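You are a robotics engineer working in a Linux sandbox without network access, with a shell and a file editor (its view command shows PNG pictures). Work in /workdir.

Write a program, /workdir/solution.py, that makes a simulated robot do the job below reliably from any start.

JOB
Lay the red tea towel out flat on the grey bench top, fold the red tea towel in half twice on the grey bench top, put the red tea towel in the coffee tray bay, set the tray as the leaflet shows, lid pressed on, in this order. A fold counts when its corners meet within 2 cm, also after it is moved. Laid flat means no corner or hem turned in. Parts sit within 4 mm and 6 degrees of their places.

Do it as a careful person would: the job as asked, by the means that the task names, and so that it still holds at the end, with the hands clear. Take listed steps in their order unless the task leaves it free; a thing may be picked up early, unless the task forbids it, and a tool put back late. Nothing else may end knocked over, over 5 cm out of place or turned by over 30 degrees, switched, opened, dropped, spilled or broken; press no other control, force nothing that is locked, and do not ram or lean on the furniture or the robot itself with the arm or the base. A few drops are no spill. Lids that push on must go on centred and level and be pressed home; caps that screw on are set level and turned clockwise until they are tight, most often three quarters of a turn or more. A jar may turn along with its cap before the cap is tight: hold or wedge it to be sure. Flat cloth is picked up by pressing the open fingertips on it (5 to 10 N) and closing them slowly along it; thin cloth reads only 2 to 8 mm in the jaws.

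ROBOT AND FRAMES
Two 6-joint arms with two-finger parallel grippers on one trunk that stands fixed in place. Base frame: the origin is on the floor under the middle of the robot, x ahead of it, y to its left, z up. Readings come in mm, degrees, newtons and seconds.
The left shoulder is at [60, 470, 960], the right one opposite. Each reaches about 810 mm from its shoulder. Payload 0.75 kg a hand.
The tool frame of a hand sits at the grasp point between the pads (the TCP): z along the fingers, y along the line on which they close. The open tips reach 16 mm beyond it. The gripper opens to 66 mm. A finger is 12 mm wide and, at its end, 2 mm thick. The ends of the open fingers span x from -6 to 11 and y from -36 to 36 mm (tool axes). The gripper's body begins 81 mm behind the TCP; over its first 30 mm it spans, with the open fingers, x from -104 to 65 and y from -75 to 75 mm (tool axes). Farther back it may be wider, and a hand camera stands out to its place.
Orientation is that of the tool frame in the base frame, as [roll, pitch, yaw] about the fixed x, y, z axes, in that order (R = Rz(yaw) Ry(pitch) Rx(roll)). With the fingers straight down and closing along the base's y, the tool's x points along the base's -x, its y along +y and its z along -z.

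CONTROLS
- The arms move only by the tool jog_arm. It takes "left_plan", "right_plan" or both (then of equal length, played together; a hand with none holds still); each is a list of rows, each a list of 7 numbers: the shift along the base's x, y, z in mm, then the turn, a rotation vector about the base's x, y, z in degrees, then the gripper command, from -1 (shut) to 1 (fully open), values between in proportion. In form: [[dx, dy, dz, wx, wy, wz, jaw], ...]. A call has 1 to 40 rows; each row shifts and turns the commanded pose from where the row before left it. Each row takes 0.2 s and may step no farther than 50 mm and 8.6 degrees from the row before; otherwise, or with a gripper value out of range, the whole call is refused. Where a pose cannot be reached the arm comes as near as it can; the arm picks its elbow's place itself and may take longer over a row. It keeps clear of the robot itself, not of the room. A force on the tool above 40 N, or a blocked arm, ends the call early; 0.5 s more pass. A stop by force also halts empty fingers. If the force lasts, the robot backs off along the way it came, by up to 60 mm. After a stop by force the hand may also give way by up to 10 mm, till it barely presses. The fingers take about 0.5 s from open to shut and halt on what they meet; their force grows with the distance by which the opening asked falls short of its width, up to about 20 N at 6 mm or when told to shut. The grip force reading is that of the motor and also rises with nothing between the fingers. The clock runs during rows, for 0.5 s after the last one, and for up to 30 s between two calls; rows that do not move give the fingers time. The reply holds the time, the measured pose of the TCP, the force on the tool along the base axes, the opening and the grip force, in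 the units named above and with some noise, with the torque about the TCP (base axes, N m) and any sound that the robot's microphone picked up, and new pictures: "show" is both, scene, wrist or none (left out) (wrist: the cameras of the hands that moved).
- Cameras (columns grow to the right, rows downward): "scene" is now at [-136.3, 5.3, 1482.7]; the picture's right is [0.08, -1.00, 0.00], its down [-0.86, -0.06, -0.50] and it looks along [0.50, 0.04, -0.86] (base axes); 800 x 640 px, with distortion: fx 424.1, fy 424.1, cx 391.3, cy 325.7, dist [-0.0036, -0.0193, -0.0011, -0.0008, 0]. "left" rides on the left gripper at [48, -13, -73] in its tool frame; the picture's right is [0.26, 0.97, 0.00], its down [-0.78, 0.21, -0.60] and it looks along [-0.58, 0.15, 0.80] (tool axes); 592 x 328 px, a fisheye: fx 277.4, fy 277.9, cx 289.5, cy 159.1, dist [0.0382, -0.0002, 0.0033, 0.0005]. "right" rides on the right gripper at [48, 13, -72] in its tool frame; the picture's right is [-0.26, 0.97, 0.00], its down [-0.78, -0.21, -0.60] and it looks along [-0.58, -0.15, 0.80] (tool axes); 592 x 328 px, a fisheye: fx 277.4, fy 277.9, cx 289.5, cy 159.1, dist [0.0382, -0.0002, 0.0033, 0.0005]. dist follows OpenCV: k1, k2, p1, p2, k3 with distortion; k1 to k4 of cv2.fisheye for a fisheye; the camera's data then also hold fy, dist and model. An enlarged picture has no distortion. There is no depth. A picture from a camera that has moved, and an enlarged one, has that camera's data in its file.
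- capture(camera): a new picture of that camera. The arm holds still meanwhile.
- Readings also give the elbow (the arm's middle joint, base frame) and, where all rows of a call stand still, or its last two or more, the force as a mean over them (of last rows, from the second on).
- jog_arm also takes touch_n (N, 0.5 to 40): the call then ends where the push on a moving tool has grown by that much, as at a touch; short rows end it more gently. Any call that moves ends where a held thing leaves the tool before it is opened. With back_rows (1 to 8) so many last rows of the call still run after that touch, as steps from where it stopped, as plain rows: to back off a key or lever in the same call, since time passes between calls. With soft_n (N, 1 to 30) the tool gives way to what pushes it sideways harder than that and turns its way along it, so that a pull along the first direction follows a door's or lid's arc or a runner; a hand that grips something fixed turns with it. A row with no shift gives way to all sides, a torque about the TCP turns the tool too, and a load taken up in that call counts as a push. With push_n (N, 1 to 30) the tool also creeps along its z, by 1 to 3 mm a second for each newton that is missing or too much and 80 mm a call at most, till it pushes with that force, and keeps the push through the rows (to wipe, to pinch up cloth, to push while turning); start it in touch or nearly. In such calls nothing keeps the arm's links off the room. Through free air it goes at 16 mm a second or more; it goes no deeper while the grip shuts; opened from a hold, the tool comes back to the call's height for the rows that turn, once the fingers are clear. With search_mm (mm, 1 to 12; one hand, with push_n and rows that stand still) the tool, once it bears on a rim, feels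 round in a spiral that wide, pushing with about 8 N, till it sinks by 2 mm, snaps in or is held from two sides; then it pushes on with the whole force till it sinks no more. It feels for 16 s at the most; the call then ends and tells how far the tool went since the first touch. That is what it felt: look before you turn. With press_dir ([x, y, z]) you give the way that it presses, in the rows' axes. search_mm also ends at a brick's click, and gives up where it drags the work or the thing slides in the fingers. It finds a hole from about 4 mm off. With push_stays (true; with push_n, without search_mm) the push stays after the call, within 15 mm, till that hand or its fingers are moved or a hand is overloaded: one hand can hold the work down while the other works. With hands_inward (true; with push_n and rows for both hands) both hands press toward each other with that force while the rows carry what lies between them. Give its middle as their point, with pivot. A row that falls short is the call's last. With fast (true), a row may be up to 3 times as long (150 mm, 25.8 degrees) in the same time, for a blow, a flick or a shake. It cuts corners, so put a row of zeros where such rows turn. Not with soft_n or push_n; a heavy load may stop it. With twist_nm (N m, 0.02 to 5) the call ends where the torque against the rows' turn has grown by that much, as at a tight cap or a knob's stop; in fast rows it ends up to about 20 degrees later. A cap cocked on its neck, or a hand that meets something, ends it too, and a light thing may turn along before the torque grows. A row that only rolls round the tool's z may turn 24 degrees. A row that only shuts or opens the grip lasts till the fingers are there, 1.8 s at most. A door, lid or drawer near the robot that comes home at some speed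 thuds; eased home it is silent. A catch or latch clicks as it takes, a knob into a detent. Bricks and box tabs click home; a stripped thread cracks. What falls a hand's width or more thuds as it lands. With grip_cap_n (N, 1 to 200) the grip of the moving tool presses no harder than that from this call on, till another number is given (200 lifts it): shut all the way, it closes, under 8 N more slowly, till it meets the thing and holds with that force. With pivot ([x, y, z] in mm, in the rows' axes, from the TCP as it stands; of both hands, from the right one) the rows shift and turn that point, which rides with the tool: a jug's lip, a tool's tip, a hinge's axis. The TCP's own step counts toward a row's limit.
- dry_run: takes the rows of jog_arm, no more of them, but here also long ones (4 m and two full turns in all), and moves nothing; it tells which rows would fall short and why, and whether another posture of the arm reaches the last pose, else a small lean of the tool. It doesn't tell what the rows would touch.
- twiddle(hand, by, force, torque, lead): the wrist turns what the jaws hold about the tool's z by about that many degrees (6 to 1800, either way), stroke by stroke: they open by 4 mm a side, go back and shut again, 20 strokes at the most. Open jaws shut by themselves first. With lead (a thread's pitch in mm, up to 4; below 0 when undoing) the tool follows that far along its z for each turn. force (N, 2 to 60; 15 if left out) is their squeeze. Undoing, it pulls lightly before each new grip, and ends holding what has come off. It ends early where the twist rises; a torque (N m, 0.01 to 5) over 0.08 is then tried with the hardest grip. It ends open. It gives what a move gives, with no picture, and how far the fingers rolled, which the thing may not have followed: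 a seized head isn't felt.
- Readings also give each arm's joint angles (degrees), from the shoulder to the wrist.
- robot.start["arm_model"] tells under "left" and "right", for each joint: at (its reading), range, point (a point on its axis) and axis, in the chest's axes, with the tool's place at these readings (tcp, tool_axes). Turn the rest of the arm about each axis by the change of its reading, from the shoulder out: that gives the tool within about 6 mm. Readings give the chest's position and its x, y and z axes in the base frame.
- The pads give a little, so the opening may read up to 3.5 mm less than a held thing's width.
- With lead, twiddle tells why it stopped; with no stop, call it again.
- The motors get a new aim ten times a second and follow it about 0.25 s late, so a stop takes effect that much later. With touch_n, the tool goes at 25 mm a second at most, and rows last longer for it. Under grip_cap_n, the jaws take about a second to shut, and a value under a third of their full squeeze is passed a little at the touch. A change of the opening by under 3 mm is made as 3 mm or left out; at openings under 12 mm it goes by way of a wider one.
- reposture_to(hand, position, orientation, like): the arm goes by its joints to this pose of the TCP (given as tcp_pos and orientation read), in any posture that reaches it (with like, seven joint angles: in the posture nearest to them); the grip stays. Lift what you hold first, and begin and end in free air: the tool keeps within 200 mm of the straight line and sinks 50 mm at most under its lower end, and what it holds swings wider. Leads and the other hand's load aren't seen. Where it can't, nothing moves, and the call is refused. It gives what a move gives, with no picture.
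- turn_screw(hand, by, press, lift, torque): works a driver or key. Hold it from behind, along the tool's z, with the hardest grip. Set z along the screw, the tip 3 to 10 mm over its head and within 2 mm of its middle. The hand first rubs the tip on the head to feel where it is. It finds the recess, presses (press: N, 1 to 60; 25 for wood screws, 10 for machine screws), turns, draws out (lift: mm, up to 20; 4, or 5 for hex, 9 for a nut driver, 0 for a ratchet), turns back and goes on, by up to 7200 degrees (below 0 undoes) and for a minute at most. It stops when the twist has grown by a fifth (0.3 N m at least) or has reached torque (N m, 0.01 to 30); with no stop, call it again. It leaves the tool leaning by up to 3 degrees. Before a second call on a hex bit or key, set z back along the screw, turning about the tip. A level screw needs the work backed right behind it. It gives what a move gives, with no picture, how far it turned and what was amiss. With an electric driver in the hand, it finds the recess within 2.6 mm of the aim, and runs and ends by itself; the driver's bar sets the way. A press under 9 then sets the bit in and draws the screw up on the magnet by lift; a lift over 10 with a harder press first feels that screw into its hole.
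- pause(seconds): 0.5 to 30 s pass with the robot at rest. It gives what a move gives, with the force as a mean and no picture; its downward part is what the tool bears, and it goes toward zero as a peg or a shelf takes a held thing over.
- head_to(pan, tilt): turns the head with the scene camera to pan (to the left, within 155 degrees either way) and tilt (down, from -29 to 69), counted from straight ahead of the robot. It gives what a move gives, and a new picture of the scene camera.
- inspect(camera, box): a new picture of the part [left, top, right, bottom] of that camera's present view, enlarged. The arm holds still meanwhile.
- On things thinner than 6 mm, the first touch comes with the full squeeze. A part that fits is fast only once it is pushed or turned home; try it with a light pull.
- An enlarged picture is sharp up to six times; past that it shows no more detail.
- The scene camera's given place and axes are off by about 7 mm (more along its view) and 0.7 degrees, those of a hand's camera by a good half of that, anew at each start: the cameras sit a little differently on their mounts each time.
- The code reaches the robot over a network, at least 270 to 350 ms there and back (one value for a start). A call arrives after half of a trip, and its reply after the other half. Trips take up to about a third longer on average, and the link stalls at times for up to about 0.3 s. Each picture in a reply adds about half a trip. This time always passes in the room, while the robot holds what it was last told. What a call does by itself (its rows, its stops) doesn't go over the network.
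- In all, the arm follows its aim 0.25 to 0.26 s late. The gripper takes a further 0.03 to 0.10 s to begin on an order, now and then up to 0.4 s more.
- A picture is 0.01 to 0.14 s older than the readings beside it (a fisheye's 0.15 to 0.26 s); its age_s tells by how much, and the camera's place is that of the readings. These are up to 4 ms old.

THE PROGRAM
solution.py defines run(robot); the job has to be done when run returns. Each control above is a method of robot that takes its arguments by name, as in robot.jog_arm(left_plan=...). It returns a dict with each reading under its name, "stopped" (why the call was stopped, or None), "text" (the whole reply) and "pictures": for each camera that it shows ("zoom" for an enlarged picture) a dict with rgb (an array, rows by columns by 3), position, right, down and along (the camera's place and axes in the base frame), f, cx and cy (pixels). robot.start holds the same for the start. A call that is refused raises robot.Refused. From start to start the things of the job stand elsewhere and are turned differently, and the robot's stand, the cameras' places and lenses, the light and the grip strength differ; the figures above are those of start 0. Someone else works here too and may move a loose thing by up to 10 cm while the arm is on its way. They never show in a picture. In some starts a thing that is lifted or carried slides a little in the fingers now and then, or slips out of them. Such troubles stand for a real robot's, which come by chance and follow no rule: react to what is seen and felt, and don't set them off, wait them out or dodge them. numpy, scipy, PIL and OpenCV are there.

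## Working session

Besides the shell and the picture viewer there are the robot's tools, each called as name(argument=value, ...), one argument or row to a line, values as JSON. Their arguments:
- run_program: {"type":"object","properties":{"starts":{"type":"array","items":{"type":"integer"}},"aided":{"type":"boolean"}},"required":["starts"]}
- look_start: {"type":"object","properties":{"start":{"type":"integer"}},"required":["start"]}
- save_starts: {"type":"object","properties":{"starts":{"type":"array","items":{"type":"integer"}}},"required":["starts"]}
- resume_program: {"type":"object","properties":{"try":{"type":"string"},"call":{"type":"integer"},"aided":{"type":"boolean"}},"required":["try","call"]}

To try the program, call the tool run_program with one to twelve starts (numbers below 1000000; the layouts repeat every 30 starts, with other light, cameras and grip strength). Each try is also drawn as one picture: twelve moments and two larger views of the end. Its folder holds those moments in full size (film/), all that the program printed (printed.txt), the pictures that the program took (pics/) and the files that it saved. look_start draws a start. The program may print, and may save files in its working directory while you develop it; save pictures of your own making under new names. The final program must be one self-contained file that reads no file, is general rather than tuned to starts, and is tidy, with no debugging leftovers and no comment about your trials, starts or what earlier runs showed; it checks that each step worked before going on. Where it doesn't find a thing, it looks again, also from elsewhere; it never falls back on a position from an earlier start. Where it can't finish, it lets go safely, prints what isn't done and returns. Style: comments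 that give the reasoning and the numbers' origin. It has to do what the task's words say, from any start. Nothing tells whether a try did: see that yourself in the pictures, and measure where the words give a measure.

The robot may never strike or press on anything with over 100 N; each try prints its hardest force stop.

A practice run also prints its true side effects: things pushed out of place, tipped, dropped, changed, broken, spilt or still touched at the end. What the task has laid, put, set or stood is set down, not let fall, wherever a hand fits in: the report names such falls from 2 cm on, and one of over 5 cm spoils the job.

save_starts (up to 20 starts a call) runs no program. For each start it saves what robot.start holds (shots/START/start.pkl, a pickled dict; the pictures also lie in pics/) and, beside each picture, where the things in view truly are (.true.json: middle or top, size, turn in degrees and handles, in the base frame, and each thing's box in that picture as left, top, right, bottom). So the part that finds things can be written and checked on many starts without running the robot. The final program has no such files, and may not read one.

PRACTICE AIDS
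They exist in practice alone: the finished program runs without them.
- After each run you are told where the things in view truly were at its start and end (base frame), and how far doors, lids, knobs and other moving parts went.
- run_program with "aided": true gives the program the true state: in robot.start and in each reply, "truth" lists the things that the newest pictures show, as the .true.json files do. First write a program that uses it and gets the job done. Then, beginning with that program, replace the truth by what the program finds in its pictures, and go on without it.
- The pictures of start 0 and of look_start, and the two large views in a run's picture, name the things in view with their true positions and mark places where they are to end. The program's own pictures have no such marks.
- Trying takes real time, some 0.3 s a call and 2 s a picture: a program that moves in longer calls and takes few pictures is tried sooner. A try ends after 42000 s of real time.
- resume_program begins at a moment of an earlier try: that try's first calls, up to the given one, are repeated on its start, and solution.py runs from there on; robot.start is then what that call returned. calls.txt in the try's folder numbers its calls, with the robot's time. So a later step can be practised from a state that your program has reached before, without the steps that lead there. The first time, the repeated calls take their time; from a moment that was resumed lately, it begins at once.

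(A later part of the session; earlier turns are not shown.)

```bash
cd /workdir; cat dev/spread.py; cat dev/main.py
```

```text
# ---------------------------------------------------------------------------
# The work place
# ---------------------------------------------------------------------------

WORK_VIEW = 8, 47       # the head's pan and tilt that take in all of the bench that the hands reach


class Site:
    """The tray, the leaflet, and the patch of bench where the towel is worked.

    Both hands reach the bench only where the tray stands, so the tray goes to the left for that time."""

    def __init__(self, bot):
        self.bot = bot
        park(bot, bot.left, bot.right)
        self.home = self.tray = look_for(bot, "the tray", -5, 50, self.find_tray)
        self.leaflet = look_for(bot, "the leaflet", *WORK_VIEW, self.find_leaflet)
        x, y, _ = self.home
        self.edge = x - 150 - self.bench_beyond(vec(x - 150, y + 100, BENCH), -AHEAD)
        self.aside = y + np.clip(self.bench_beyond(vec(x + 170, y + 300, BENCH), toward(90)) + 120, 400, 545)
        # The near hem lies where the hands clear the platform, and the far one keeps off the leaflet's foot.
        self.near = max(self.edge + 25, min(297, self.leaflet[0] - 27 - WIDTH))
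        self.middle = float(np.clip(0, y + 72, self.aside - 185 - LENGTH / 2 - 30))
        L('site',self.home,self.leaflet,'0.5 edge %.0f aside %.0f near %.0f middle %.0f'%(self.edge,self.aside-y,self.near,self.middle)) #D

    def find_tray(self):
        poses = lattice(range(330, 560, 8), range(-250, 150, 8), range(-8, 9, 4))
        return calibrate_scene(self.bot, search(Edges(self.bot.scene), TRAY_EDGES, poses, [5, 5, 2])[0])

    def find_leaflet(self):
        poses = self.home * (1, 1, 0) + lattice(range(130, 330, 8), range(-220, 60, 8), range(-12, 13, 3))
        leaflet, merit = search(Edges(self.bot.scene), LEAFLET_EDGES, poses, [5, 5, 2])
        L('leaflet %.2f'%merit) #D
        return leaflet if merit > 0.25 else None

    def read_plan(self):
        self.bot.call("capture", camera="scene")
        leaflet = self.find_leaflet()
        if leaflet is None:
            return None
        self.leaflet = leaflet
        return read_leaflet(self.bot.zoom(placed(on_plan(BAY), leaflet), 130), leaflet)

    def bench_beyond(self, start, way):
        """How far the pale bench top shows from a point on it in a direction."""
        view = self.bot.scene
        band = grid(start + 300 * way, way, np.cross(UP, way), 300, 60)
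        light = np.percentile(sample(view, view.rgb.min(2).astype(np.float32), band), 80, axis=1)
        return float(np.count_nonzero(light > 0.62 * np.percentile(light[:200], 90)))

    def towel(self):
        """The towel as the head sees it: first anywhere on the bench, then enlarged."""
        self.bot.call("capture", camera="scene")
        ring = Spread(self.bot.scene).ring
        pixels = self.bot.scene.pixel(ring)
        return Spread(self.bot.zoom((ring.min(0) + ring.max(0)) / 2, (np.ptp(pixels, axis=0) * (1, 1.25)).max() + 60))

    def pull_tray(self, arm, wall, y):
        """Draw the tray along by the left (1) or the right (-1) wall until its middle is at y. Pushed, it would slew."""
        start = at_height(placed(vec(0, 182.5 * wall, 0), self.tray), 757)
        end = vec(self.home[0], y + 182.5 * wall, 759)
        def pose(tips):
            R = upright(arm, tips, toward(90), [0], 180)
            return tips - R @ TIPS, R
        arm.move(*travel(arm, *pose(start + 45 * UP)), width=56, step=45)
        arm.settle(*pose(start + 25 * UP), within=3, tries=2)
        arm.go(*pose(start), step=12)
        arm.grip(0, grip_cap_n=200)
        L(_n[0],'  tray w',arm.width) #D
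        if arm.width > 3:
            arm.move(*[pose(tips) for tips in np.linspace(start, end, 7)[1:]], step=20)
            self.tray = vec(self.home[0], arm.tips[1] - 182.5 * wall, 0)
        arm.grip(24)
        arm.go(arm.p + 45 * UP, step=15)

    def see_tray(self):
        self.tray = look_for(self.bot, "the tray", WORK_VIEW[0] + 25 * (self.tray[1] > 200), WORK_VIEW[1],
                             lambda: find_tray(self.bot, self.tray))
        L('   tray seen',self.tray) #D
        self.bot.face(*WORK_VIEW)

    is_clear = property(lambda self: self.tray[1] > self.aside - 35)

    def clear(self):
        """Take the tray aside."""
        for _ in range(4):
            if self.is_clear:
                return
            self.pull_tray(self.bot.left, 1, self.aside)
            park(self.bot, self.bot.left)
            self.see_tray()
        raise Undone("the tray would not slide aside")


# ---------------------------------------------------------------------------
# Laying the towel out
# ---------------------------------------------------------------------------

def pick_up(bot, site):
    """Pinch the towel wherever it lies. Returns the hand that holds it."""
    for attempt in range(6):
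        heap = look_for(bot, "the towel", *WORK_VIEW, site.towel)
        spots = heap.ring.mean(0) + RANDOM.normal(0, 25 + 10 * attempt, (30, 3)) * (1, 1, 0)
        spot = max(spots, key=lambda p: min(heap.depth(p), 45) - 0.2 * dist(p, (400, p[1])))
        arm = bot.left if spot[1] > -40 else bot.right
        try:
            pinch(bot, {arm: Patch(spot, toward(arm.bearing(spot) + 90 + (0, 35, -35)[attempt % 3]))}, thick=2, tries=1)
            return arm
        except Undone:
            arm.grip(FULL_WIDTH)
            park(bot, arm)
    raise Undone("the towel could not be picked up")


def take_diagonal(bot, site, holder):
    """Get two opposite corners into the hands. What hangs lowest is a corner, and from there the opposite one."""
    x, y, z = holder.tips   # it is lifted away from the bench's end, in case it slips
    holder.go(*reaching(holder, vec(x, min(y, 380), max(z, 1020)), holder.R), step=25)
    p = vec(380, np.clip(holder.p[1], -60, 280), 1350)
    holder.swing(p, holder.radial(p, 10), step=30)
    keep(holder)
    for _ in range(6):
        taker = bot.right if holder is bot.left else bot.left
        if holder is bot.right:
            site.clear()
        taker.swing(*wait_pose(taker), step=45, width=FULL_WIDTH)
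        for twist, deeper in ((0, -4), (22, 6), (-20, -14), (10, 0)):
            length = catch(bot, taker, holder, twist + RANDOM.uniform(-8, 8), deeper)
            if length:
                break
        else:
            break
        if length > LENGTH + 8 and site.is_clear:
            return
        holder = hand_over(bot, holder, taker, length)
    raise Undone("two opposite corners could not be caught")


def lay_triangle(bot, site):
    """Stretch the diagonal and lay it down, both halves trailing."""
    arms = bot.left, bot.right
    x, y = max(site.near, 290), max(site.middle, site.home[1] + 75)
    ways = {arm: vec(350, y + 130 * arm.side, 1200) for arm in arms}
    bot.move({arm: arm.arc(p, arm.radial(p, 25, -125 * arm.side)) for arm, p in ways.items()}, step=25)
    pair = Pair(bot, 455, {arm: down(-90 * arm.side) for arm in arms})
    bot.move({arm: arm.arc(*pair.pose(arm, vec(x + 30, y + 160 * arm.side, 1085), 0, 25)) for arm in arms}, step=25)
    pair.go((vec(x + 30, y, 1085), 0, 25), step=12)
    pair.go(*[(vec(x + dx, y, BENCH + z), 0, 25) for dx, z in ((-20, 250), (20, 200), (115, 115), (235, 35))], step=20)
    pair.span = 425     # let go under tension, the cloth would spring back in a heap
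    pair.go((vec(x + 255, y, BENCH + 28), 0, 25), step=10)


def let_go(bot, arm):
    arm.grip(40)
    arm.move((arm.p + vec(0, 30 * arm.side, 10), None), (arm.p + vec(0, 30 * arm.side, 80), None))
    park(bot, arm)


def take_long_hem(bot, site):
    """Each tip of the triangle shares a long hem with the farther hand. The other hand takes the uppermost tip."""
    triangle, choices = site.towel(), []
    pt(bot,'triangle') #D
    for tip in triangle.corners:
        keeper, arm = sorted((bot.left, bot.right), key=lambda arm: -dist(arm.tips, tip.point))
        legs = sorted(tip.legs, key=lambda leg: -leg @ (keeper.tips - tip.point))
        if 60 < tip.angle < 120 and tip.point[0] < keeper.tips[0] - 110 and 0.72 < dist(keeper.tips, tip.point) / LENGTH < 1.05:
            choices.append((hem_shows(triangle.view, tip.point, legs[0], 230), keeper, arm, Hem(tip.point, *legs, depth=26)))
            L('   tip',tip.point[:2],'ang %.0f blunt %.0f d %.0f shows %.2f'%(tip.angle,tip.blunt,dist(keeper.tips,tip.point),choices[-1][0])) #D
    shows, keeper, arm, hem = max(choices, key=lambda choice: choice[0], default=(0, None, None, None))
    if shows < 0.7:
        raise Undone("no tip of the triangle lies free")
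    let_go(bot, arm)
    hem.sweep = 0
    pinch(bot, {arm: hem})
    return Pair(bot, LENGTH - hem.along - 10, {either: down(90 * arm.side) for either in (arm, keeper)})


def lay_sheet(bot, site, pair):
    """Hang the towel from its long hem and draw it down onto the bench, away from the robot.

    The way starts shallow, which bends the bottom hem back before it bears weight and could tuck under.
    It ends so low that the flap in the jaws cannot fall back beneath the fingers."""
    hang, span = WIDTH - pair.bite, pair.span

    def at(x, z, lean=5):
        return vec(site.near + x, site.middle, BENCH + z), 0, lean
    pair.span, pair.splay = span - 20, 18
    pair.go(at(60, hang + 70, 0), step=25)
    pair.span = span + 3
    pair.go(at(-20, hang + 50, 0), step=15)
    bot.zoom(vec(site.near-20,site.middle,920),400); bites(bot) #D
    pair.go(at(-63, hang + 30), at(-63, hang + 14), step=12)
    bot.call("pause", seconds=1)
    pair.span, pair.splay = span + PULL, 0      # upright, for room beside the crockery
    pair.go(at(40, hang - 32, 0), at(hang - 30, 30, 0), at(hang - 12, 15, 0), step=15)
    bot.zoom(vec(430,site.middle,740),300); L('   span',(bot.left.tips-bot.right.tips)[1]-span) #D
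    pair.span = span
    pair.go(at(hang - 4, 11), step=8)
    bot.zoom(vec(430,site.middle,740),300) #D
    stroke_off(bot, 16, AHEAD, [(22, 0), (38, 3), (38, 40)])
    return site.towel()


def flaws(sheet):
    """By how many mm the outline falls short of a flat towel's, at its worst corner or side."""
    a, b, c, d = corners = sheet.quad()
    sides = [due - dist(p.point, q.point) for due, p, q in ((LENGTH, a, b), (LENGTH, c, d), (WIDTH, a, c), (WIDTH, b, d))]
    L('   sides short',np.array(sides),'blunt',np.array([k.blunt for k in corners]),'ang',np.array([k.angle for k in corners]).round(),'area %.3f'%(sheet.area/LENGTH/WIDTH),len(sheet.corners)) #D
    return max(*sides, *[2 * k.blunt for k in corners], 20 * (len(sheet.corners) - 4), 350 * (1 - sheet.area / LENGTH / WIDTH))


def near_hem(sheet):
    """The left and right end of the near long hem, and the direction from it onto the cloth."""
    a, b = (flat(corner.point) for corner in sheet.quad()[:2])
    if dist(a, b) < LENGTH - 45 or abs(heading(a - b) - 90) > 25 or sheet.area < 0.65 * LENGTH * WIDTH:
        raise Undone("the near hem does not lie free")
    return a, b, np.cross(unit(a - b), UP)


def take_near_hem(bot, site, sheet):
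    """Take both corners of the near long hem by their faces. Pinched up, they would come out creased and uneven."""
    left, right = bot.left, bot.right
    a, b, u = near_hem(sheet)
    # A hand that leans for scooping reaches 140 mm back, and the platform begins at x = 196.
    drag(bot, {arm: np.linspace((a + b) / 2 + 120 * u + arm.side * 150 * unit(a - b),
                                vec(365 + 120, site.middle + arm.side * 153, 0), 10) for arm in (left, right)})
    a, b, u = near_hem(site.towel())
    pt(bot,'DRAGGED') #D
    v, ahead = unit(a - b), heading(u)
    Rs = {arm: down(90 * arm.side) for arm in (left, right)}
    # A pleat raises the hem for the first finger to go under. It draws each corner in by half its width.
    pinch(bot, {left: Pleat(b + 205 * v, u)}, thick=0)
    tips, R = at_height(left.tips + 2 * u + 20 * v, BENCH + 58), leaning(leaning(down(ahead + 180), -v, 36), -u, 27)
    left.go(*reaching(left, tips, R), step=10)
    hems = {left: Hem(a - 25 * v - 15 * u, -v, u), right: Hem(b + 42 * v - 15 * u, v, u)}
    trace(right, hems[right], about_z(ahead) @ Rs[right], left, (148, 130, 100), 38, 4)
    left.grip(40)
    tips, R = at_height(b + 20 * v + 21 * u, BENCH + 42), leaning(leaning(down(ahead - 90), v, 12), -u, 15)
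    bot.move({left: [(left.p + 70 * UP + 30 * v, None)] * 2,
              right: [(right.p + 20 * UP, None), reaching(right, tips, R)]}, step=12)
    keep(right)
    trace(left, hems[left], about_z(ahead) @ Rs[left], right, (300, 300, 300), 28, 30)
    pair = Pair(bot, LENGTH - 55, Rs, 27)
    pair.splay = 15
    pair.go((at_height((left.tips + right.tips) / 2, BENCH + 55), ahead, 0), step=12, twist=4)
    for arm, hem in hems.items():
        more = overhang(arm) - 26
        hem.along = 22 + 0.7 * more     # a hem that flares looks longer, and one that curls shorter
        arm.creep = np.clip(arm.creep - 0.3 * more, 0, MOST_CREEP)
        held(arm, hem) #D
    pair.span = LENGTH - hems[left].along - hems[right].along
    return pair, hems


def one_hand(bot):
    """After a mishap: free all hands but one that still holds the towel, and return that one."""
    holder = max((arm for arm in (bot.left, bot.right) if holding(arm)), key=lambda arm: RANDOM.random(), default=None)
    for arm in (bot.left, bot.right):
        if arm is not holder:
            let_go(bot, arm)
    return holder


def put_down(bot, site, holder):
    """Trail the hanging towel out on the free bench, to be picked up by another spot."""
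    if holder and site.is_clear:
        high, low = vec(360, 0, 1280), vec(400, site.middle + 120 * holder.side, BENCH + 45)
        way = [(p, holder.radial(p, pitch)) for p, pitch in zip(np.linspace(high, low, 6), np.linspace(20, 70, 6))]
        holder.move(*holder.arc(*way[0]), *way[1:], step=25)
        let_go(bot, holder)


def shake_out(bot, site, holder):
    """From a heap, or from the one hand that holds it anyhow, get the towel's long hem into both hands."""
    try:
        take_diagonal(bot, site, holder or pick_up(bot, site))
    except Undone:
        put_down(bot, site, one_hand(bot))      # it hangs doubled, or with no corner at the bottom
        raise
    L(_n[0],'DIAGONAL',bot.clock) #D
    lay_triangle(bot, site)
    return take_long_hem(bot, site)


def lay_flat(bot, site, pair):
    """Laying it again by the near hem turns the towel over, so what was creased in the fingers then hangs free."""
    for last in (False, False, False, True):
        sheet = lay_sheet(bot, site, pair)
        pt(bot,'SHEET') #D
        if P.get('loop'): flaws(sheet); pair, _ = take_near_hem(bot, site, sheet); L(_n[0],'NEAR HEM',bot.clock); continue #D
        if flaws(sheet) < 15:   # a flat towel's outline is within 10 mm, and the narrowest turned hem takes off 20
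            return sheet
        if last:
            raise Undone("the towel does not lie flat")
        pair, _ = take_near_hem(bot, site, sheet)
        L(_n[0],'NEAR HEM',bot.clock) #D
# ---------------------------------------------------------------------------
# The job
# ---------------------------------------------------------------------------

# One round from heap to bay takes about 700 s. Cloth never falls the same way twice, so a fresh round is worth a try.
PATIENCE = 10000


def check(bot, gap, limit, fault):
    """The less time is left for fresh rounds, the more a doubtful fold is worth keeping."""
    L(_n[0],'  CHECK %.0f'%gap,fault[:16]) #D
    if gap > limit + np.interp(bot.clock, (PATIENCE / 2, PATIENCE), (0, 5)):
        raise Undone("%s (%.0f mm)" % (fault, gap))


def stow_towel(bot, site):
    """Lay the towel flat, fold it twice and put it in the bay. Whatever comes out wrong is taken up and begun again."""
    holder = None
    for _ in range(80):
        if bot.clock > PATIENCE:
            break
        try:
            pair = shake_out(bot, site, holder)
            L(_n[0],'LONG HEM',bot.clock) #D
            strip = first_fold(bot, site, lay_flat(bot, site, pair))
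            check(bot, strip.gap(bot, (1, -1), LENGTH), ROUGH_GAP - 3, "the first fold is askew")
            packet = second_fold(bot, site, slew(bot, site, strip))
            check(bot, packet.gap(bot, [1], LENGTH / 2), ROUGH_GAP, "the second fold is askew")
            tow_in(bot, site, shove(bot, site, packet))
            packet = in_bay(bot, site)
            check(bot, packet.gap(bot, [1], LENGTH / 2, IN_BAY), GAP, "the fold came apart on the way")
            check(bot, gap_from_close(bot, packet), GAP, "the corners do not meet")
            L(_n[0],'STOWED',bot.clock) #D
            return
        except (Undone, bot.robot.Refused, ValueError) as mishap:   # ValueError: a picture with nothing to measure in it
            print("After %.0f s, %s. Starting the towel again." % (bot.clock, mishap))
            import traceback; L(_n[0],'UNDONE t=%d'%bot.clock,mishap,'' if isinstance(mishap,Undone) else traceback.format_exc()[-700:]) #D
            holder = one_hand(bot)
    raise Undone("the towel would not come out right")


def release(bot):
    """Set down whatever a hand still holds, and take both hands clear."""
    for arm in (bot.left, bot.right):
        if holding(arm):
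            arm.go(*reaching(arm, at_height(arm.tips, BENCH + 45), arm.R), step=12, touch_n=15)
        let_go(bot, arm)


def run(robot):
    bot = Bot(robot)
    steps = [("lay the towel flat, fold it twice and put it in the bay", stow_towel),
             ("put the tray back", bring_tray_back), ("set the tray", set_tray)]
    try:
        site = Site(bot)
        while steps:
            steps[0][1](bot, site)
            steps.pop(0)
    except (Undone, robot.Refused) as mishap:
        print("Stopped: %s. Not done: %s." % (mishap, "; ".join(name for name, _ in steps)))
        release(bot)
```

```bash
cd /workdir; cat dev/see.py
```

```text
# ---------------------------------------------------------------------------
# Seeing the towel
# ---------------------------------------------------------------------------

# The towel's size when it lies flat, measured in the head's picture.
LENGTH, WIDTH = 392.0, 295.0


def red(view, tint=0.33):
    """Red cloth: green and blue both far under red and close to each other, unlike wood."""
    r, g, b = np.moveaxis(cv2.GaussianBlur(view.rgb, (0, 0), 0.8).astype(np.float32) + 4, -1, 0)
    mask = (r - g > 0.17 * r) & (np.abs(g - b) < tint * (r - g)) & (r > 35)
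    return cv2.morphologyEx(mask.astype(np.uint8), cv2.MORPH_OPEN, np.ones((3, 3), np.uint8))


def votes(view):
    """1 on cloth, -1 on bare bench, 0 where the dark fingers hide which it is."""
    cloth, light = red(view), view.rgb.max(2)
    bare = (light > 0.4 * np.percentile(light, 90)) & (cloth == 0)
    return cloth.astype(np.float32) - cv2.erode(bare.astype(np.uint8), np.ones((3, 3), np.uint8))


def sample(view, image, points):
    uv = view.pixel(points).astype(np.float32)
    return cv2.remap(image, uv[..., 0], uv[..., 1], cv2.INTER_LINEAR)


def grid(origin, u, v, rows, columns):
    """Points a millimetre apart, so many to either side of an origin along two directions."""
    a, b = np.mgrid[-rows:rows + 1, -columns:columns + 1]
    return origin + a[..., None] * u + b[..., None] * v


def outlines(mask, least=150):
    """Outlines of the patches of a mask, the largest first."""
    found = cv2.findContours(mask, cv2.RETR_EXTERNAL, cv2.CHAIN_APPROX_NONE)[0]
    return [c[:, 0].astype(float) for c in sorted(found, key=cv2.contourArea, reverse=True)
            if cv2.contourArea(c) >= least]


def meet(origins, rays):
    """The point nearest to some rays."""
    across = [np.eye(3) - np.outer(d, d) for d in rays]
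    return np.linalg.solve(sum(across), sum(A @ o for A, o in zip(across, origins)))


def hanging_outline(view, plumb):
    """The outline of the hanging towel, on the upright plane through `plumb` that faces the camera.

    It comes into a hand's picture from above, which tells it from red things in the room behind."""
    facing = unit(flat(plumb - view.position))
    for outline in outlines(red(view)):
        d = view.ray(outline)
        points = view.position + d * ((plumb - view.position) @ facing / np.maximum(d @ facing, 0.05))[:, None]
        if np.hypot(*(points - plumb)[:, :2].T).min() < 90 and (outline[:, 1].min() < 3 or not view.fisheye):
            return points
    raise Undone("the hanging towel is not in sight")


def lowest(points):
    return points[points[:, 2] < points[:, 2].min() + 1].mean(0)


class Corner:
    """A vertex of the towel's outline with the directions of the two edges that leave it."""

    def __init__(self, ring, i):
        self.tip, self.legs, middles = ring[i], [], []
        for way in (1, -1):
            leg = ring[(i + way * np.arange(5, 28)) % len(ring)]
            along = np.linalg.svd(leg - leg.mean(0))[2][0]
            self.legs.append(along * np.sign(along @ (leg[-1] - leg[0])))
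            middles.append(leg.mean(0))
        self.angle = float(np.degrees(np.arccos(np.clip(self.legs[0] @ self.legs[1], -1, 1))))
        self.point = meet(middles, self.legs) if 40 < self.angle < 140 else self.tip
        self.blunt = dist(self.point, self.tip)


def evenly(outline, pitch):
    """An outline with its points so many mm apart, running anticlockwise."""
    run = np.append(0, np.cumsum(np.linalg.norm(np.diff(outline, axis=0), axis=1)))
    ring = np.column_stack([np.interp(np.arange(0, run[-1], pitch), run, outline[:, k]) for k in range(3)])
    return ring if cv2.contourArea(ring[:, :2].astype(np.float32), oriented=True) > 0 else ring[::-1]


def vertices(ring, reach):
    """Where an outline turns outward by over 34 degrees within so many points to either side. Wavy hems stay under that."""
    back, on = ring - np.roll(ring, reach, 0), np.roll(ring, -reach, 0) - ring
    bend = np.degrees(np.arctan2(np.cross(back, on)[:, 2], (back * on).sum(1)))
    return np.flatnonzero((bend == ndimage.maximum_filter1d(bend, 2 * reach + 1, mode="wrap")) & (bend > 34))


class Spread:
    """The towel as it lies on the bench: its outline and the corners of that."""

    def __init__(self, view, z=BENCH + 2):
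        self.view = view
        patches = [view.on_level(outline, z) for outline in outlines(red(view))]
        # Red things beyond the arms' reach are not the towel.
        patches = [p for p in patches if (abs(np.median(p, 0)[:2] - (480, 100)) < (330, 700)).all()]
        if not patches:
            raise Undone("the towel is not in sight on the bench")
        self.outline = ndimage.gaussian_filter1d(patches[0], 1.5, axis=0, mode="wrap")
        self.ring = evenly(self.outline, 2)
        self.area = cv2.contourArea(self.ring[:, :2].astype(np.float32))
        self.corners = [Corner(self.ring, i) for i in vertices(self.ring, 12)]

    def depth(self, point):
        """How far a point lies inside the outline."""
        return cv2.pointPolygonTest(self.ring[:, :2].astype(np.float32), (float(point[0]), float(point[1])), True)

    def quad(self, ahead=0):
        """The corners near left, near right, far left and far right, looking along a heading."""
        if len(self.corners) < 4:
            raise Undone("the towel does not show four corners")
        return [max(self.corners, key=lambda c: c.point @ toward(ahead + off)) for off in (135, -135, 45, -45)]


class Hem:
    """Where to pinch a hem: `along` mm from its corner, the inner finger `depth` mm onto the cloth."""

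    # How far the hand follows the inner finger in closing (0 to 1), how high it then rises (mm), how hard it presses (N).
    sweep, rise, push = 1, 30, 6

    def __init__(self, corner, leg, other_leg, along=22, depth=24):
        self.corner, self.leg, self.other_leg = flat(corner), unit(flat(leg)), unit(flat(other_leg))
        self.inward = np.cross(UP, self.leg) * np.sign(np.cross(UP, self.leg) @ self.other_leg)
        self.along, self.depth = along, depth
        self.shift = np.zeros(3)    # from where the head saw it to where the hand does

    width = property(lambda self: self.depth + 13)
    spot = property(lambda self: self.corner + self.along * self.leg + (self.depth - self.width / 2) * self.inward)
    grasp = property(lambda self: self.corner + self.along * self.leg + self.depth * self.inward)

    def align(self, view, reach, level=lambda p: BENCH + 2):
        """Move the corner to where a picture shows it; `level` gives the bench's height in that camera's frame."""
        wedge = grid(self.corner, self.leg, self.other_leg, 80, 80)
        off = grid(np.zeros(2), vec(1, 0), vec(0, 1), 80, 80)
        seen = sample(view, votes(view), wedge + np.multiply.outer(level(wedge), UP))
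        gain = seen[::-1, ::-1].cumsum(0).cumsum(1)[::-1, ::-1] - 0.1 * (off * off).sum(-1)
        best = np.unravel_index(np.argmax(np.where(abs(off).max(-1) <= reach, gain, -np.inf)), gain.shape)
        shift = wedge[best] - self.corner
        self.corner, self.shift = wedge[best], self.shift + shift
        return shift

    def to_crease(self, view):
        """How far inward from the corner the cloth ends, as it shows against the bench."""
        band = grid(self.corner + 40 * self.leg + 200 * self.inward + (BENCH + 2) * UP, self.inward, self.leg, 100, 15)
        return 100 + int(np.argmax(sample(view, votes(view), band).sum(1).cumsum()))


class Patch(Hem):
    """Where to pinch with both fingers on the cloth, which needs no aim."""

    def __init__(self, spot, closing):
        super().__init__(spot - 17 * closing, np.cross(UP, closing), closing, 0, 47)

    def align(self, view, reach, level=None):
        return np.zeros(3)


def hem_offset(view, point, inward, reach=35):
    """How far inward from a point the cloth begins."""
    band = grid(point, inward, np.cross(UP, inward), reach, 20)
    return int(np.argmin(sample(view, votes(view), band).sum(1).cumsum() + abs(np.arange(-reach, reach + 1)))) - reach


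class Pleat(Patch):
    """Where to pinch up a pleat square to a hem, which makes an arch of the hem."""

    sweep, push = 0, 10

    def __init__(self, point, across):
        super().__init__(point + 14 * across, np.cross(UP, across))
        self.across = across

    def align(self, view, reach, level=lambda p: BENCH + 2):
        edge = self.spot - 14 * self.across
        shift = hem_offset(view, at_height(edge, level(edge)), self.across, reach) * self.across
        self.corner = self.corner + shift
        return shift


def covered(arm, view, points):
    """Whether the hand's camera shows cloth at points given in tool axes. Its sheen counts too; no wood is that near."""
    return sample(view, red(view, 0.7).astype(np.float32), arm.p + points @ arm.R.T) > 0.5


def run_length(flags):
    """How many flags are set from the start on, passing over stray ones."""
    return int(np.argmax(np.append(0, np.where(flags, 1, -1).cumsum())))


def on_finger(arm):
    """How far up the lower finger the cloth lies, and how far its corner stands out toward the camera (40: out of sight)."""
    view, lower = arm.look(), vec(0, -np.sign(arm.R[2, 1]), 0)
    tip = TIPS + arm.width / 2 * lower
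    depth = run_length(covered(arm, view, grid(tip + 0.5 * lower + vec(2, 0, -25), lower, vec(0, 0, -1), 0, 25))[0])
    plane = grid(tip + vec(30, 0, -np.clip(depth, 12, 30)), vec(1, 0, 0), lower, 24, 14)
    corner = max(plane[covered(arm, view, plane)], key=lambda p: p[0] + 1.7 * p @ lower, default=tip)
    return depth, corner[0] - tip[0] if view.pixel(arm.p + arm.R @ corner)[1] > 7 else 40


def overhang(arm):
    """How far the side hem stands out beyond the shut fingertips, toward the camera."""
    return run_length(covered(arm, arm.look(), grid(TIPS + vec(27, 0, 5), vec(1, 0, 0), vec(0, 1, 0), 20, 7)).any(1)) + 7


def creases(view, points):
    """How plainly an edge runs along the rows of a grid of points, 0 to 1. A hem shows as a thin line even on cloth."""
    strip = sample(view, np.log(view.rgb.astype(np.float32) + 10), points)
    step = np.linalg.norm(ndimage.gaussian_filter(strip, (2.5, 1, 0), order=(0, 1, 0)), axis=2)
    return np.clip((step / np.median(step) - 2) / 3, 0, 1)


def hem_shows(view, start, way, length):
    """How much of a hem can be followed from a corner, 0 to 1."""
    seen = creases(view, grid(start + length / 2 * way, way, np.cross(UP, way), length // 2, 50))[::4]
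    best = -0.3 * abs(np.arange(-50, 51.0))
    for row in seen:
        best = row + np.maximum(best, ndimage.maximum_filter1d(best, 3) - 0.15)
    return best.max() / len(seen)


def find_end(view, guess, ahead, width, reach=70):
    """The middle of a free end of the cloth and the heading in which it points, found by its three edges."""
    seen, half = votes(view), int(width / 2)
    a, b = np.mgrid[-55:56, -half - 10:half + 11]
    outside = np.maximum(a, abs(b) - width / 2)
    template = np.where(abs(outside) < 10, -np.sign(outside), 0).astype(np.float32)

    def match(ahead):
        u, v = toward(ahead), toward(ahead + 90)
        plan = sample(view, seen, grid(at_height(guess, BENCH + 2), u, v, 55 + reach, half + 10 + reach))
        _, score, _, (j, i) = cv2.minMaxLoc(cv2.matchTemplate(plan, template, cv2.TM_CCORR))
        return score / abs(template).sum(), flat(guess) + (i - reach) * u + (j - reach) * v, ahead
    score, end, ahead = max(map(match, ahead + np.arange(-24, 25)), key=lambda found: found[0])
    L('   end %.2f'%score,end[:2],'%.0f'%ahead,'guess off',(end-guess)[:2]) #D
    if score < 0.3:
        raise Undone("the towel's far end does not lie flat")
    return end, ahead


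class Piece:
    """The folded towel as the head sees it: the least rectangle round it, lengthwise along about a heading."""

    def __init__(self, spread, ahead):
        def extent(ahead):
            return np.percentile(spread.ring @ about_z(ahead)[:, :2], (3, 97), axis=0)
        self.spread = spread
        self.ahead = min(ahead + np.arange(-40, 40, 0.5), key=lambda ahead: np.ptp(extent(ahead), axis=0).prod())
        self.u, self.v = toward(self.ahead), toward(self.ahead + 90)
        self.length, self.width = np.ptp(extent(self.ahead), axis=0)
        self.middle = extent(self.ahead).mean(0) @ (self.u, self.v)
        L('   piece',self.middle[:2],'%.0f  %.0f x %.0f fill %.3f'%(self.ahead,self.length,self.width,spread.area/self.length/self.width)) #D

    def corner(self, end, side):
        """The corner at the far (1) or near (-1) end, on the left (1) or right (-1) side."""
        return self.middle + end * self.length / 2 * self.u + side * self.width / 2 * self.v

    def gap(self, bot, ends, length, z=BENCH + 3):
        """How far apart the corners lie on the open, right side, for a piece that is to be so long.

        A layer that falls short shows its hem. One that overshoots hides the other, but makes the piece larger."""
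        views = {end: bot.zoom(at_height(self.corner(end, -1) + 45 * (self.v - end * self.u), z), 133) for end in ends}
        seen = max(stagger(view, -end * self.u, self.v, z) for end, view in views.items())
        return max(seen, self.length - length - 4, self.width - WIDTH / 2 - 3)


def innermost_hem(view, start, edge, inward, reach, least):
    """How far inward from a start the last hem runs that goes about along an edge, or 0.

    A hem on cloth is a faint but sharp step in brightness, which 44 mm of its length lift out of the weave.
    It has to be `least` times as plain as the weave's mean; what is much weaker than an edge beside it is only its echo."""
    light, steps = np.log(view.rgb[..., 0].astype(np.float32) + 10), []
    if view.f[0] > 4 * np.linalg.norm(start - view.position):   # finer than the half millimetres that are sampled
        light = cv2.GaussianBlur(light, (0, 0), 1.2)
    for slant in np.linspace(-0.4, 0.4, 21):
        way = unit(edge + slant * inward)
        strip = sample(view, light, grid(start + 22 * way + reach / 2 * inward, way / 2, inward / 2, 44, reach + 12))
        fine, broad = (ndimage.gaussian_filter(strip, (4, blur), order=(0, 1)) for blur in (1.1, 2.5))
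        steps.append(abs(np.median(fine - broad, 0)))
    plain = np.max(steps, 0) / np.median(steps)
    peak, beside = (ndimage.maximum_filter1d(plain, size) for size in (9, 21))
    return np.flatnonzero(((plain > least) & (plain == peak) & (plain > beside / 4))[12:-12]).max(initial=0) / 2


def stagger(view, u, v, z, reach=84, least=8):
    """How far apart the layers end at the corner of the folded towel from which u and v point along its edges.

    Layers that cross make steps in the outline, and the others show by their hems."""
    ring = evenly(Spread(view, z).outline, 0.5)
    close = np.linalg.norm(ring - ring[np.argmin(ring @ (u + v))], axis=1) < 42
    corner = at_height((ring[close] @ u).min() * u + (ring[close] @ v).min() * v, z)
    ends = [tuple(innermost_hem(view, corner + 14 * edge, edge, inward, reach, least) for edge, inward in ((v, u), (u, v)))]
    in_frame = (abs(view.pixel(ring) / view.rgb.shape[1::-1] - 0.5) < 0.48).all(1)
    ends += [((ring[i] - corner) @ u, (ring[i] - corner) @ v) for i in vertices(ring, 6) if close[i] and in_frame[i]]
    # A corner that is turned in leaves a crease across the corner.
    if innermost_hem(view, corner + 7 * u + 38 * v, unit(u - v), unit(u + v), reach // 2, 2 * least):
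        ends.append((45, 45))
    # Some corners are hidden, so the truth lies between the greatest distance seen and the greatest that the hems allow.
    gap = (max(dist(a, b) for a in ends for b in ends) + np.hypot(*np.max(ends, 0))) / 2
    checked(_b[0], view, corner, u, v, ends, gap) #D
    return gap
```

```bash
cd /workdir; cat dev/core.py; cat tmp/ed1.py; cat tl.sh
```

```text
import copy
import re

import cv2
import numpy as np
from scipy import ndimage
from scipy.optimize import least_squares, linear_sum_assignment
from scipy.spatial.transform import Rotation

# ---------------------------------------------------------------------------
# Geometry (mm, degrees, base frame)
# ---------------------------------------------------------------------------

UP = np.array([0.0, 0.0, 1.0])


def vec(*a):
    return np.array(a, float)


def unit(v):
    v = np.asarray(v, float)
    return v / (np.linalg.norm(v) + 1e-12)


def flat(v):
    return vec(v[0], v[1], 0)


def at_height(p, z):
    return vec(p[0], p[1], z)


def dist(a, b):
    """Distance as seen from above."""
    return float(np.hypot(a[0] - b[0], a[1] - b[1]))


def heading(v):
    return float(np.degrees(np.arctan2(v[1], v[0])))


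def toward(deg):
    return vec(np.cos(np.radians(deg)), np.sin(np.radians(deg)), 0)


def wrap(deg):
    return (deg + 180) % 360 - 180


def turn(axis, deg):
    return Rotation.from_rotvec(unit(axis) * deg, degrees=True).as_matrix()


def about_y(deg):
    return turn([0, 1, 0], deg)


def about_z(deg):
    return turn(UP, deg)


def rotation_vector(R):
    return Rotation.from_matrix(R).as_rotvec(degrees=True)


def between(R0, R1, t):
    return Rotation.from_rotvec(rotation_vector(R1 @ R0.T) * t, degrees=True).as_matrix() @ R0


def down(camera_side):
    """Fingers straight down, the hand camera (tool x) toward the given heading."""
    return about_z(camera_side + 180) @ about_y(180)


def leaning(R, way, deg):
    """R with the fingertips swung toward the horizontal direction `way`."""
    return turn(np.cross(flat(way), UP), deg) @ R


# ---------------------------------------------------------------------------
# Cameras
# ---------------------------------------------------------------------------

class View:
    """One picture with the geometry of the camera that took it."""

    def __init__(self, pic):
        self.rgb = np.ascontiguousarray(pic["rgb"])
        self.position = np.array(pic["position"], float)
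        self.axes = np.column_stack([pic["right"], pic["down"], pic["along"]]).astype(float)
        self.f = vec(pic["f"], pic.get("fy", pic["f"]))
        self.centre = vec(pic["cx"], pic["cy"])
        self.k = np.array(pic.get("dist", np.zeros(5)), float)
        self.fisheye = pic.get("model") == "fisheye"

    def corrected(self, error):
        """The same picture from a camera shifted (mm) and turned (degrees) about its own axes."""
        view = copy.copy(self)
        view.position = self.position + self.axes @ error[:3]
        view.axes = self.axes @ Rotation.from_rotvec(error[3:], degrees=True).as_matrix()
        return view

    def _bend(self, xy):
        x, y = xy[..., 0], xy[..., 1]
        k1, k2, p1, p2, k3 = self.k
        r2 = x * x + y * y
        s = 1 + r2 * (k1 + r2 * (k2 + r2 * k3))
        return np.stack([x * s + 2 * p1 * x * y + p2 * (r2 + 2 * x * x),
                         y * s + p1 * (r2 + 2 * y * y) + 2 * p2 * x * y], -1)

    def _spread(self, t):
        return 1 + sum(k * t ** (2 * i + 2) for i, k in enumerate(self.k))

    def pixel(self, points):
        d = (np.asarray(points, float) - self.position) @ self.axes
        if self.fisheye:
            r = np.hypot(d[..., 0], d[..., 1]) + 1e-9
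            t = np.arctan2(r, d[..., 2])
            xy = d[..., :2] * (t * self._spread(t) / r)[..., None]
        else:
            xy = self._bend(d[..., :2] / np.maximum(d[..., 2:], 1e-3))
        return self.centre + self.f * xy

    def ray(self, uv):
        seen = (np.asarray(uv, float) - self.centre) / self.f
        if self.fisheye:
            r = np.linalg.norm(seen, axis=-1, keepdims=True) + 1e-9
            t = r
            for _ in range(6):
                t = r / self._spread(t)
            d = np.concatenate([seen / r * np.sin(t), np.cos(t)], -1)
        else:
            xy = seen
            for _ in range(6):
                xy = xy + seen - self._bend(xy)
            d = np.concatenate([xy, np.ones_like(xy[..., :1])], -1)
            d /= np.linalg.norm(d, axis=-1, keepdims=True)
        return d @ self.axes.T

    def on_level(self, uv, z):
        d = self.ray(uv)
        return self.position + d * ((z - self.position[2]) / np.minimum(d[..., 2], -1e-3))[..., None]

    def box(self, point, size):
        """The part of the picture around a point, `size` pixels wide."""
        whole = np.array(self.rgb.shape[1::-1])
        half = np.minimum(vec(size, 0.8 * size), whole) / 2
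        middle = np.clip(self.pixel(point), half, whole - half)
        return [int(a) for a in (*(middle - half), *(middle + half))]


# ---------------------------------------------------------------------------
# Arms
# ---------------------------------------------------------------------------

# Link lengths and the upper arm's crank, as robot.start["arm_model"] gives them.
UPPER_ARM, FOREARM, HAND, CRANK = 305.9, 300.0, 200.0, 11.31
TIP = 16.0          # the fingertips reach this far beyond the TCP
TIPS = vec(4, 0, TIP)
# Outline of a finger's end as its camera sees it (tool axes, y from the jaw's face), measured in a hand picture.
FINGER = np.array([[13.2, 8.5, -4], [9, 1, TIP], [9, 0.3, TIP], [-1, 0.3, TIP], [-5.4, 0.3, -9]])
FULL_WIDTH = 66.0
FINE_TWIST = 2.5    # degrees a row
# Half the play that friction leaves between aim and reading in waist, shoulder and elbow.
PLAY = vec(0.25, 0.58, 0.48)
# The joints' stiffness in N mm per degree, which matches how the force grows when the hand presses.
STIFFNESS = vec(750, 4600, 4000, 175, 650, 175)


class Arm:
    """One arm. Every move is planned from the measured pose, with the joints' play taken up."""

    def __init__(self, bot, name):
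        self.bot, self.name = bot, name
        self.side = 1 if name == "left" else -1
        self.shoulder = vec(60, 470 * self.side, 960)
        self.slack = np.zeros(3)    # the side of its play on which each joint rests, -1 to 1
        self.strain = np.zeros(6)   # how far each joint's command lies beyond it while the hand bears on something
        self.jaw = 1.0 if self.width > 30 else -1.0
        self.camera_error = np.zeros(6)
        self.creep = 0.0            # how far a scooped corner has been seen to slip along this hand's finger as it shuts

    p = property(lambda self: np.array(self.bot.now[self.name + "_tcp_pos"], float))
    R = property(lambda self: Rotation.from_euler("xyz", self.bot.now[self.name + "_orientation"], degrees=True).as_matrix())
    tips = property(lambda self: self.p + self.R @ TIPS)
    width = property(lambda self: self.bot.now[self.name + "_gripper_width"])
    force = property(lambda self: np.array(self.bot.now[self.name + "_ft_force"], float))

    def bearing(self, p):
        return heading(flat(p) - self.shoulder)

    def radial(self, p, pitch, roll=0):
        """The tool in the arm's own plane: pitch 0 is level, 90 down; roll 0 has the camera below."""
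        return about_z(self.bearing(p)) @ about_y(90 + pitch) @ about_z(roll)

    def joints(self, p, R):
        """Waist, shoulder, elbow, forearm roll, wrist pitch and wrist roll for a pose."""
        w = p - HAND * R[:, 2] - self.shoulder
        d = min(np.linalg.norm(w), UPPER_ARM + FOREARM - 0.01)
        lift = np.degrees(np.arccos((UPPER_ARM ** 2 + d * d - FOREARM ** 2) / (2 * UPPER_ARM * d)))
        bend = np.degrees(np.arccos((d * d - UPPER_ARM ** 2 - FOREARM ** 2) / (2 * UPPER_ARM * FOREARM)))
        waist = heading(w)
        shoulder = np.degrees(np.arctan2(np.hypot(w[0], w[1]), w[2])) - lift - CRANK
        M = (about_z(waist) @ about_y(shoulder + bend + CRANK)).T @ R
        pitch, roll = np.degrees(np.arccos(np.clip(M[2, 2], -1, 1))), heading(M[:, 2])
        N = (about_z(roll) @ about_y(pitch)).T @ M
        return vec(waist, shoulder, bend + CRANK, roll, pitch, heading(N[:, 0]))

    def pose(self, q):
        waist = about_z(q[0])
        fore = waist @ about_y(q[1] + q[2])
        R = fore @ about_z(q[3]) @ about_y(q[4]) @ about_z(q[5])
        upper = waist @ about_y(q[1] + CRANK)
        return self.shoulder + UPPER_ARM * upper[:, 2] + FOREARM * fore[:, 2] + HAND * R[:, 2], R

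    def reaches(self, p, R):
        """True with a few degrees in hand at the shoulder (70), elbow and wrist (126, 175) limits."""
        q = self.joints(p, R)
        return q[1] < 66 and q[2] > 28 and abs(q[3]) < 168 and 8 < q[4] < 121 and abs(q[5]) < 168

    def _aim(self, p, R):
        """The command that brings the arm to rest at a pose, given its sag and its play."""
        q = self.joints(p, R) + self.strain
        q[:3] += vec(0, -0.0022 * dist(p, self.shoulder), -0.5) + PLAY * self.slack
        return self.pose(q)

    def aims(self, way):
        """Commands for the present pose and for each (p, R) of a way."""
        p0, R0 = self.p, self.R
        out = [self._aim(p0, R0)]
        self.strain = np.zeros(6)
        for p, R in way:
            p, R = np.asarray(p, float), R0 if R is None else R
            t = 1 - min(1.0, 15 / (np.linalg.norm(p - p0) + 1e-6))
            change = (self.joints(p, R) - self.joints(p0 + (p - p0) * t, between(R0, R, t)))[:3]
            self.slack = np.where(np.abs(change) > 0.09, np.sign(change), self.slack)
            out.append(self._aim(p, R))
            p0, R0 = p, R
        return out

    def arc(self, p, R, n=8, start=None):
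        """Waypoints along which all joints turn evenly, so that the wrist never flips."""
        q0, q1 = self.joints(*(start or (self.p, self.R))), self.joints(p, R)
        return [self.pose(q0 + (q1 - q0) * t) for t in np.linspace(0, 1, n + 1)[1:]]

    def move(self, *way, **how):
        return self.bot.move({self: way}, **how)

    def go(self, p, R=None, **how):
        return self.move((p, R), **how)

    def load(self, force):
        """Press with the fingertips by so much more. Each joint takes up just its share, so they do not skid."""
        q = self.joints(self.p, self.R)
        levers = np.array([(p + R @ TIPS - self.tips) / np.radians(0.1) for p, R in map(self.pose, q + 0.1 * np.eye(6))])
        p0, R0 = self.pose(q + self.strain)
        self.strain = self.strain + levers @ force / STIFFNESS
        p1, R1 = self.pose(q + self.strain)
        if self.rows([[*(p1 - p0) / 3, *rotation_vector(R1 @ R0.T) / 3, self.jaw]] * 3 + still(self, 3))["stopped"]:
            self.strain = np.zeros(6)
        return self.strain.any()

    def settle(self, p, R, within=1.5, tries=4, **how):
        """Go to a pose and correct until the reading agrees with it."""
        for _ in range(tries):
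            self.go(p, R, **how)
            if np.linalg.norm(self.p - p) < within:
                break

    def rows(self, rows, **options):
        return self.bot.rows({self: rows}, **options)

    def grip(self, width, **options):
        return self.rows([[0, 0, 0, 0, 0, 0, jaw_for(width)]], **options)

    def swing(self, p, R, **how):
        return self.move(*self.arc(p, R), **how)

    def look(self):
        return View(self.bot.call("capture", camera=self.name)["pictures"][self.name]).corrected(self.camera_error)

    def zoom(self, point, size):
        reply = self.bot.call("inspect", camera=self.name, box=self.look().box(point, size))
        return View(reply["pictures"]["zoom"]).corrected(self.camera_error)

    def calibrate(self):
        """Find the open fingertips in the hand's picture and put its camera right by them.

        The fingers are dark, so this needs something lighter behind them; it tells whether that was so."""
        view = View(self.bot.call("capture", camera=self.name)["pictures"][self.name])
        light = np.log(cv2.GaussianBlur(view.rgb.max(2).astype(np.float32), (0, 0), 0.7) + 10)
        points, seen, search = [], [], 26
        for side in (-1, 1):
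            outline = self.p + ((FINGER + [0, self.width / 2, 0]) * [1, side, 1]) @ self.R.T
            uv = view.pixel(outline)
            left, top = origin = np.floor(uv.min(0)).astype(int) - 5
            columns, rows = np.ceil(uv.max(0)).astype(int) + 6 - origin
            edge = np.zeros((rows, columns), np.float32)
            for a, b in zip(uv[:-1], uv[1:]):
                outward = 1.5 * side * unit([a[1] - b[1], b[0] - a[0]])
                for point in np.linspace(a, b, 2 * int(np.linalg.norm(b - a)) + 2):
                    for sign in (1, -1):
                        edge[tuple(np.round(point + sign * outward - origin).astype(int)[::-1])] += sign
            window = light[top - search:top + rows + search, left - search:left + columns + search]
            _, contrast, _, at = cv2.minMaxLoc(cv2.matchTemplate(window, edge / edge.clip(0).sum(), cv2.TM_CCORR))
            if contrast < 0.4:
                return False
            points.append(outline[2])
            seen.append(uv[2] + at - search)
        likely = vec(2.5, 2.5, 4, 0.35, 0.35, 0.35)     # the size of the mount's errors, as specified
        self.camera_error = least_squares(
            lambda e: np.concatenate([(view.corrected(e).pixel(points) - seen).ravel(), e / likely]), np.zeros(6)).x
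        return True


def still(arm, n):
    return [[0, 0, 0, 0, 0, 0, arm.jaw]] * n


def jaw_for(width):
    return float(np.clip(2 * width / FULL_WIDTH - 1, -1, 1))


class Undone(Exception):
    """A step did not come out as it should."""


class Bot:
    """The robot with its latest readings."""

    def __init__(self, robot):
        self.robot = robot
        self.now = dict(robot.start)
        self.scene = self.facing = None
        self.scene_error = np.zeros(6)
        self.left, self.right = Arm(self, "left"), Arm(self, "right")

    clock = property(lambda self: self.now["clock"])

    def call(self, control, **arguments):
        reply = getattr(self.robot, control)(**arguments)
        self.now.update(reply)
        if "scene" in reply.get("pictures", {}):
            self.scene = View(reply["pictures"]["scene"]).corrected(self.scene_error)
        return reply

    def rows(self, plans, **options):
        for arm, rows in plans.items():
            arm.jaw = rows[-1][6]
        return self.call("jog_arm", **{arm.name + "_plan": np.array(rows, float).tolist() for arm, rows in plans.items()},
                         **options)

    def move(self, ways, step=35, twist=7.5, width=None, **options):
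        """Move one arm or both in step through their waypoints; `step` is mm per 0.2 s row."""
        aims = {arm: arm.aims(way) for arm, way in ways.items()}
        plans, heads_for = {arm: [] for arm in ways}, []
        for i in range(len(next(iter(ways.values())))):
            legs = {arm: np.concatenate([a[i + 1][0] - a[i][0], rotation_vector(a[i + 1][1] @ a[i][1].T)])
                    for arm, a in aims.items()}
            n = int(np.ceil(max(max(np.linalg.norm(leg[:3]) / step, np.linalg.norm(leg[3:]) / twist, 1)
                                for leg in legs.values())))
            for arm, leg in legs.items():
                if width is not None:
                    arm.jaw = jaw_for(width)
                plans[arm] += [(leg / n).tolist() + [arm.jaw]] * n
            heads_for += [i] * n
        for first in range(0, len(heads_for), 40):
            reply = self.rows({arm: rows[first:first + 40] for arm, rows in plans.items()}, **options)
            short = re.search(r"out of reach\D*row (\d+)", reply["text"])
            if reply["stopped"] or short:
                break
        if short and not reply["stopped"]:
            # A row that falls short ends its call. Its waypoint is tried again in finer turns, which a nearly
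            # straight wrist needs, and after that it is left out.
            i = heads_for[first + int(short[1]) - 1] + (twist == FINE_TWIST)
            if i <= heads_for[-1]:
                return self.move({arm: way[i:] for arm, way in ways.items()}, step, FINE_TWIST, width, **options)
        return reply

    def face(self, pan, tilt):
        if (pan, tilt) != self.facing:
            self.call("head_to", pan=pan, tilt=tilt)
            self.facing = pan, tilt

    def zoom(self, point, size):
        """An enlarged picture, `size` scene pixels wide, around a point."""
        reply = self.call("inspect", camera="scene", box=self.scene.box(point, size))
        return View(reply["pictures"]["zoom"]).corrected(self.scene_error)


def look_for(bot, name, pan, tilt, find):
    """What `find` returns with the head turned so. Where it finds nothing, the head looks again from either side."""
    for aside, lower in ((0, 0), (20, 4), (-20, -4)):
        bot.face(pan + aside, tilt + lower)
        try:
            found = find()
        except Undone:
            continue
        if found is not None:
            bot.face(pan, tilt)
            return found
    raise Undone(name + " is not in sight")
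import re
def sub(f,a,b,n=1):
    s=open('/workdir/dev/'+f).read(); assert s.count(a)>=1,(f,a); assert n!=1 or s.count(a)==1,(f,a,s.count(a)); open('/workdir/dev/'+f,'w').write(s.replace(a,b))
def block(f,start,end,new):
    s=open('/workdir/dev/'+f).read(); i=s.index(start); j=s.index(end,i+1) if end else len(s); open('/workdir/dev/'+f,'w').write(s[:i]+new+s[j:])
#!/bin/bash
# tl.sh run [grep]: towel logs
for d in /workdir/runs/$1_*; do echo "#### ${d##*/}"; grep -v "torque grew\|^scene\|\^\^\|File \"solution.py\", line [0-9]*, in run\|try: _run" $d/log.txt | grep -E "${2:-.}" | sed -E 's/ +/ /g' | cut -c1-${W:-170}; done
```

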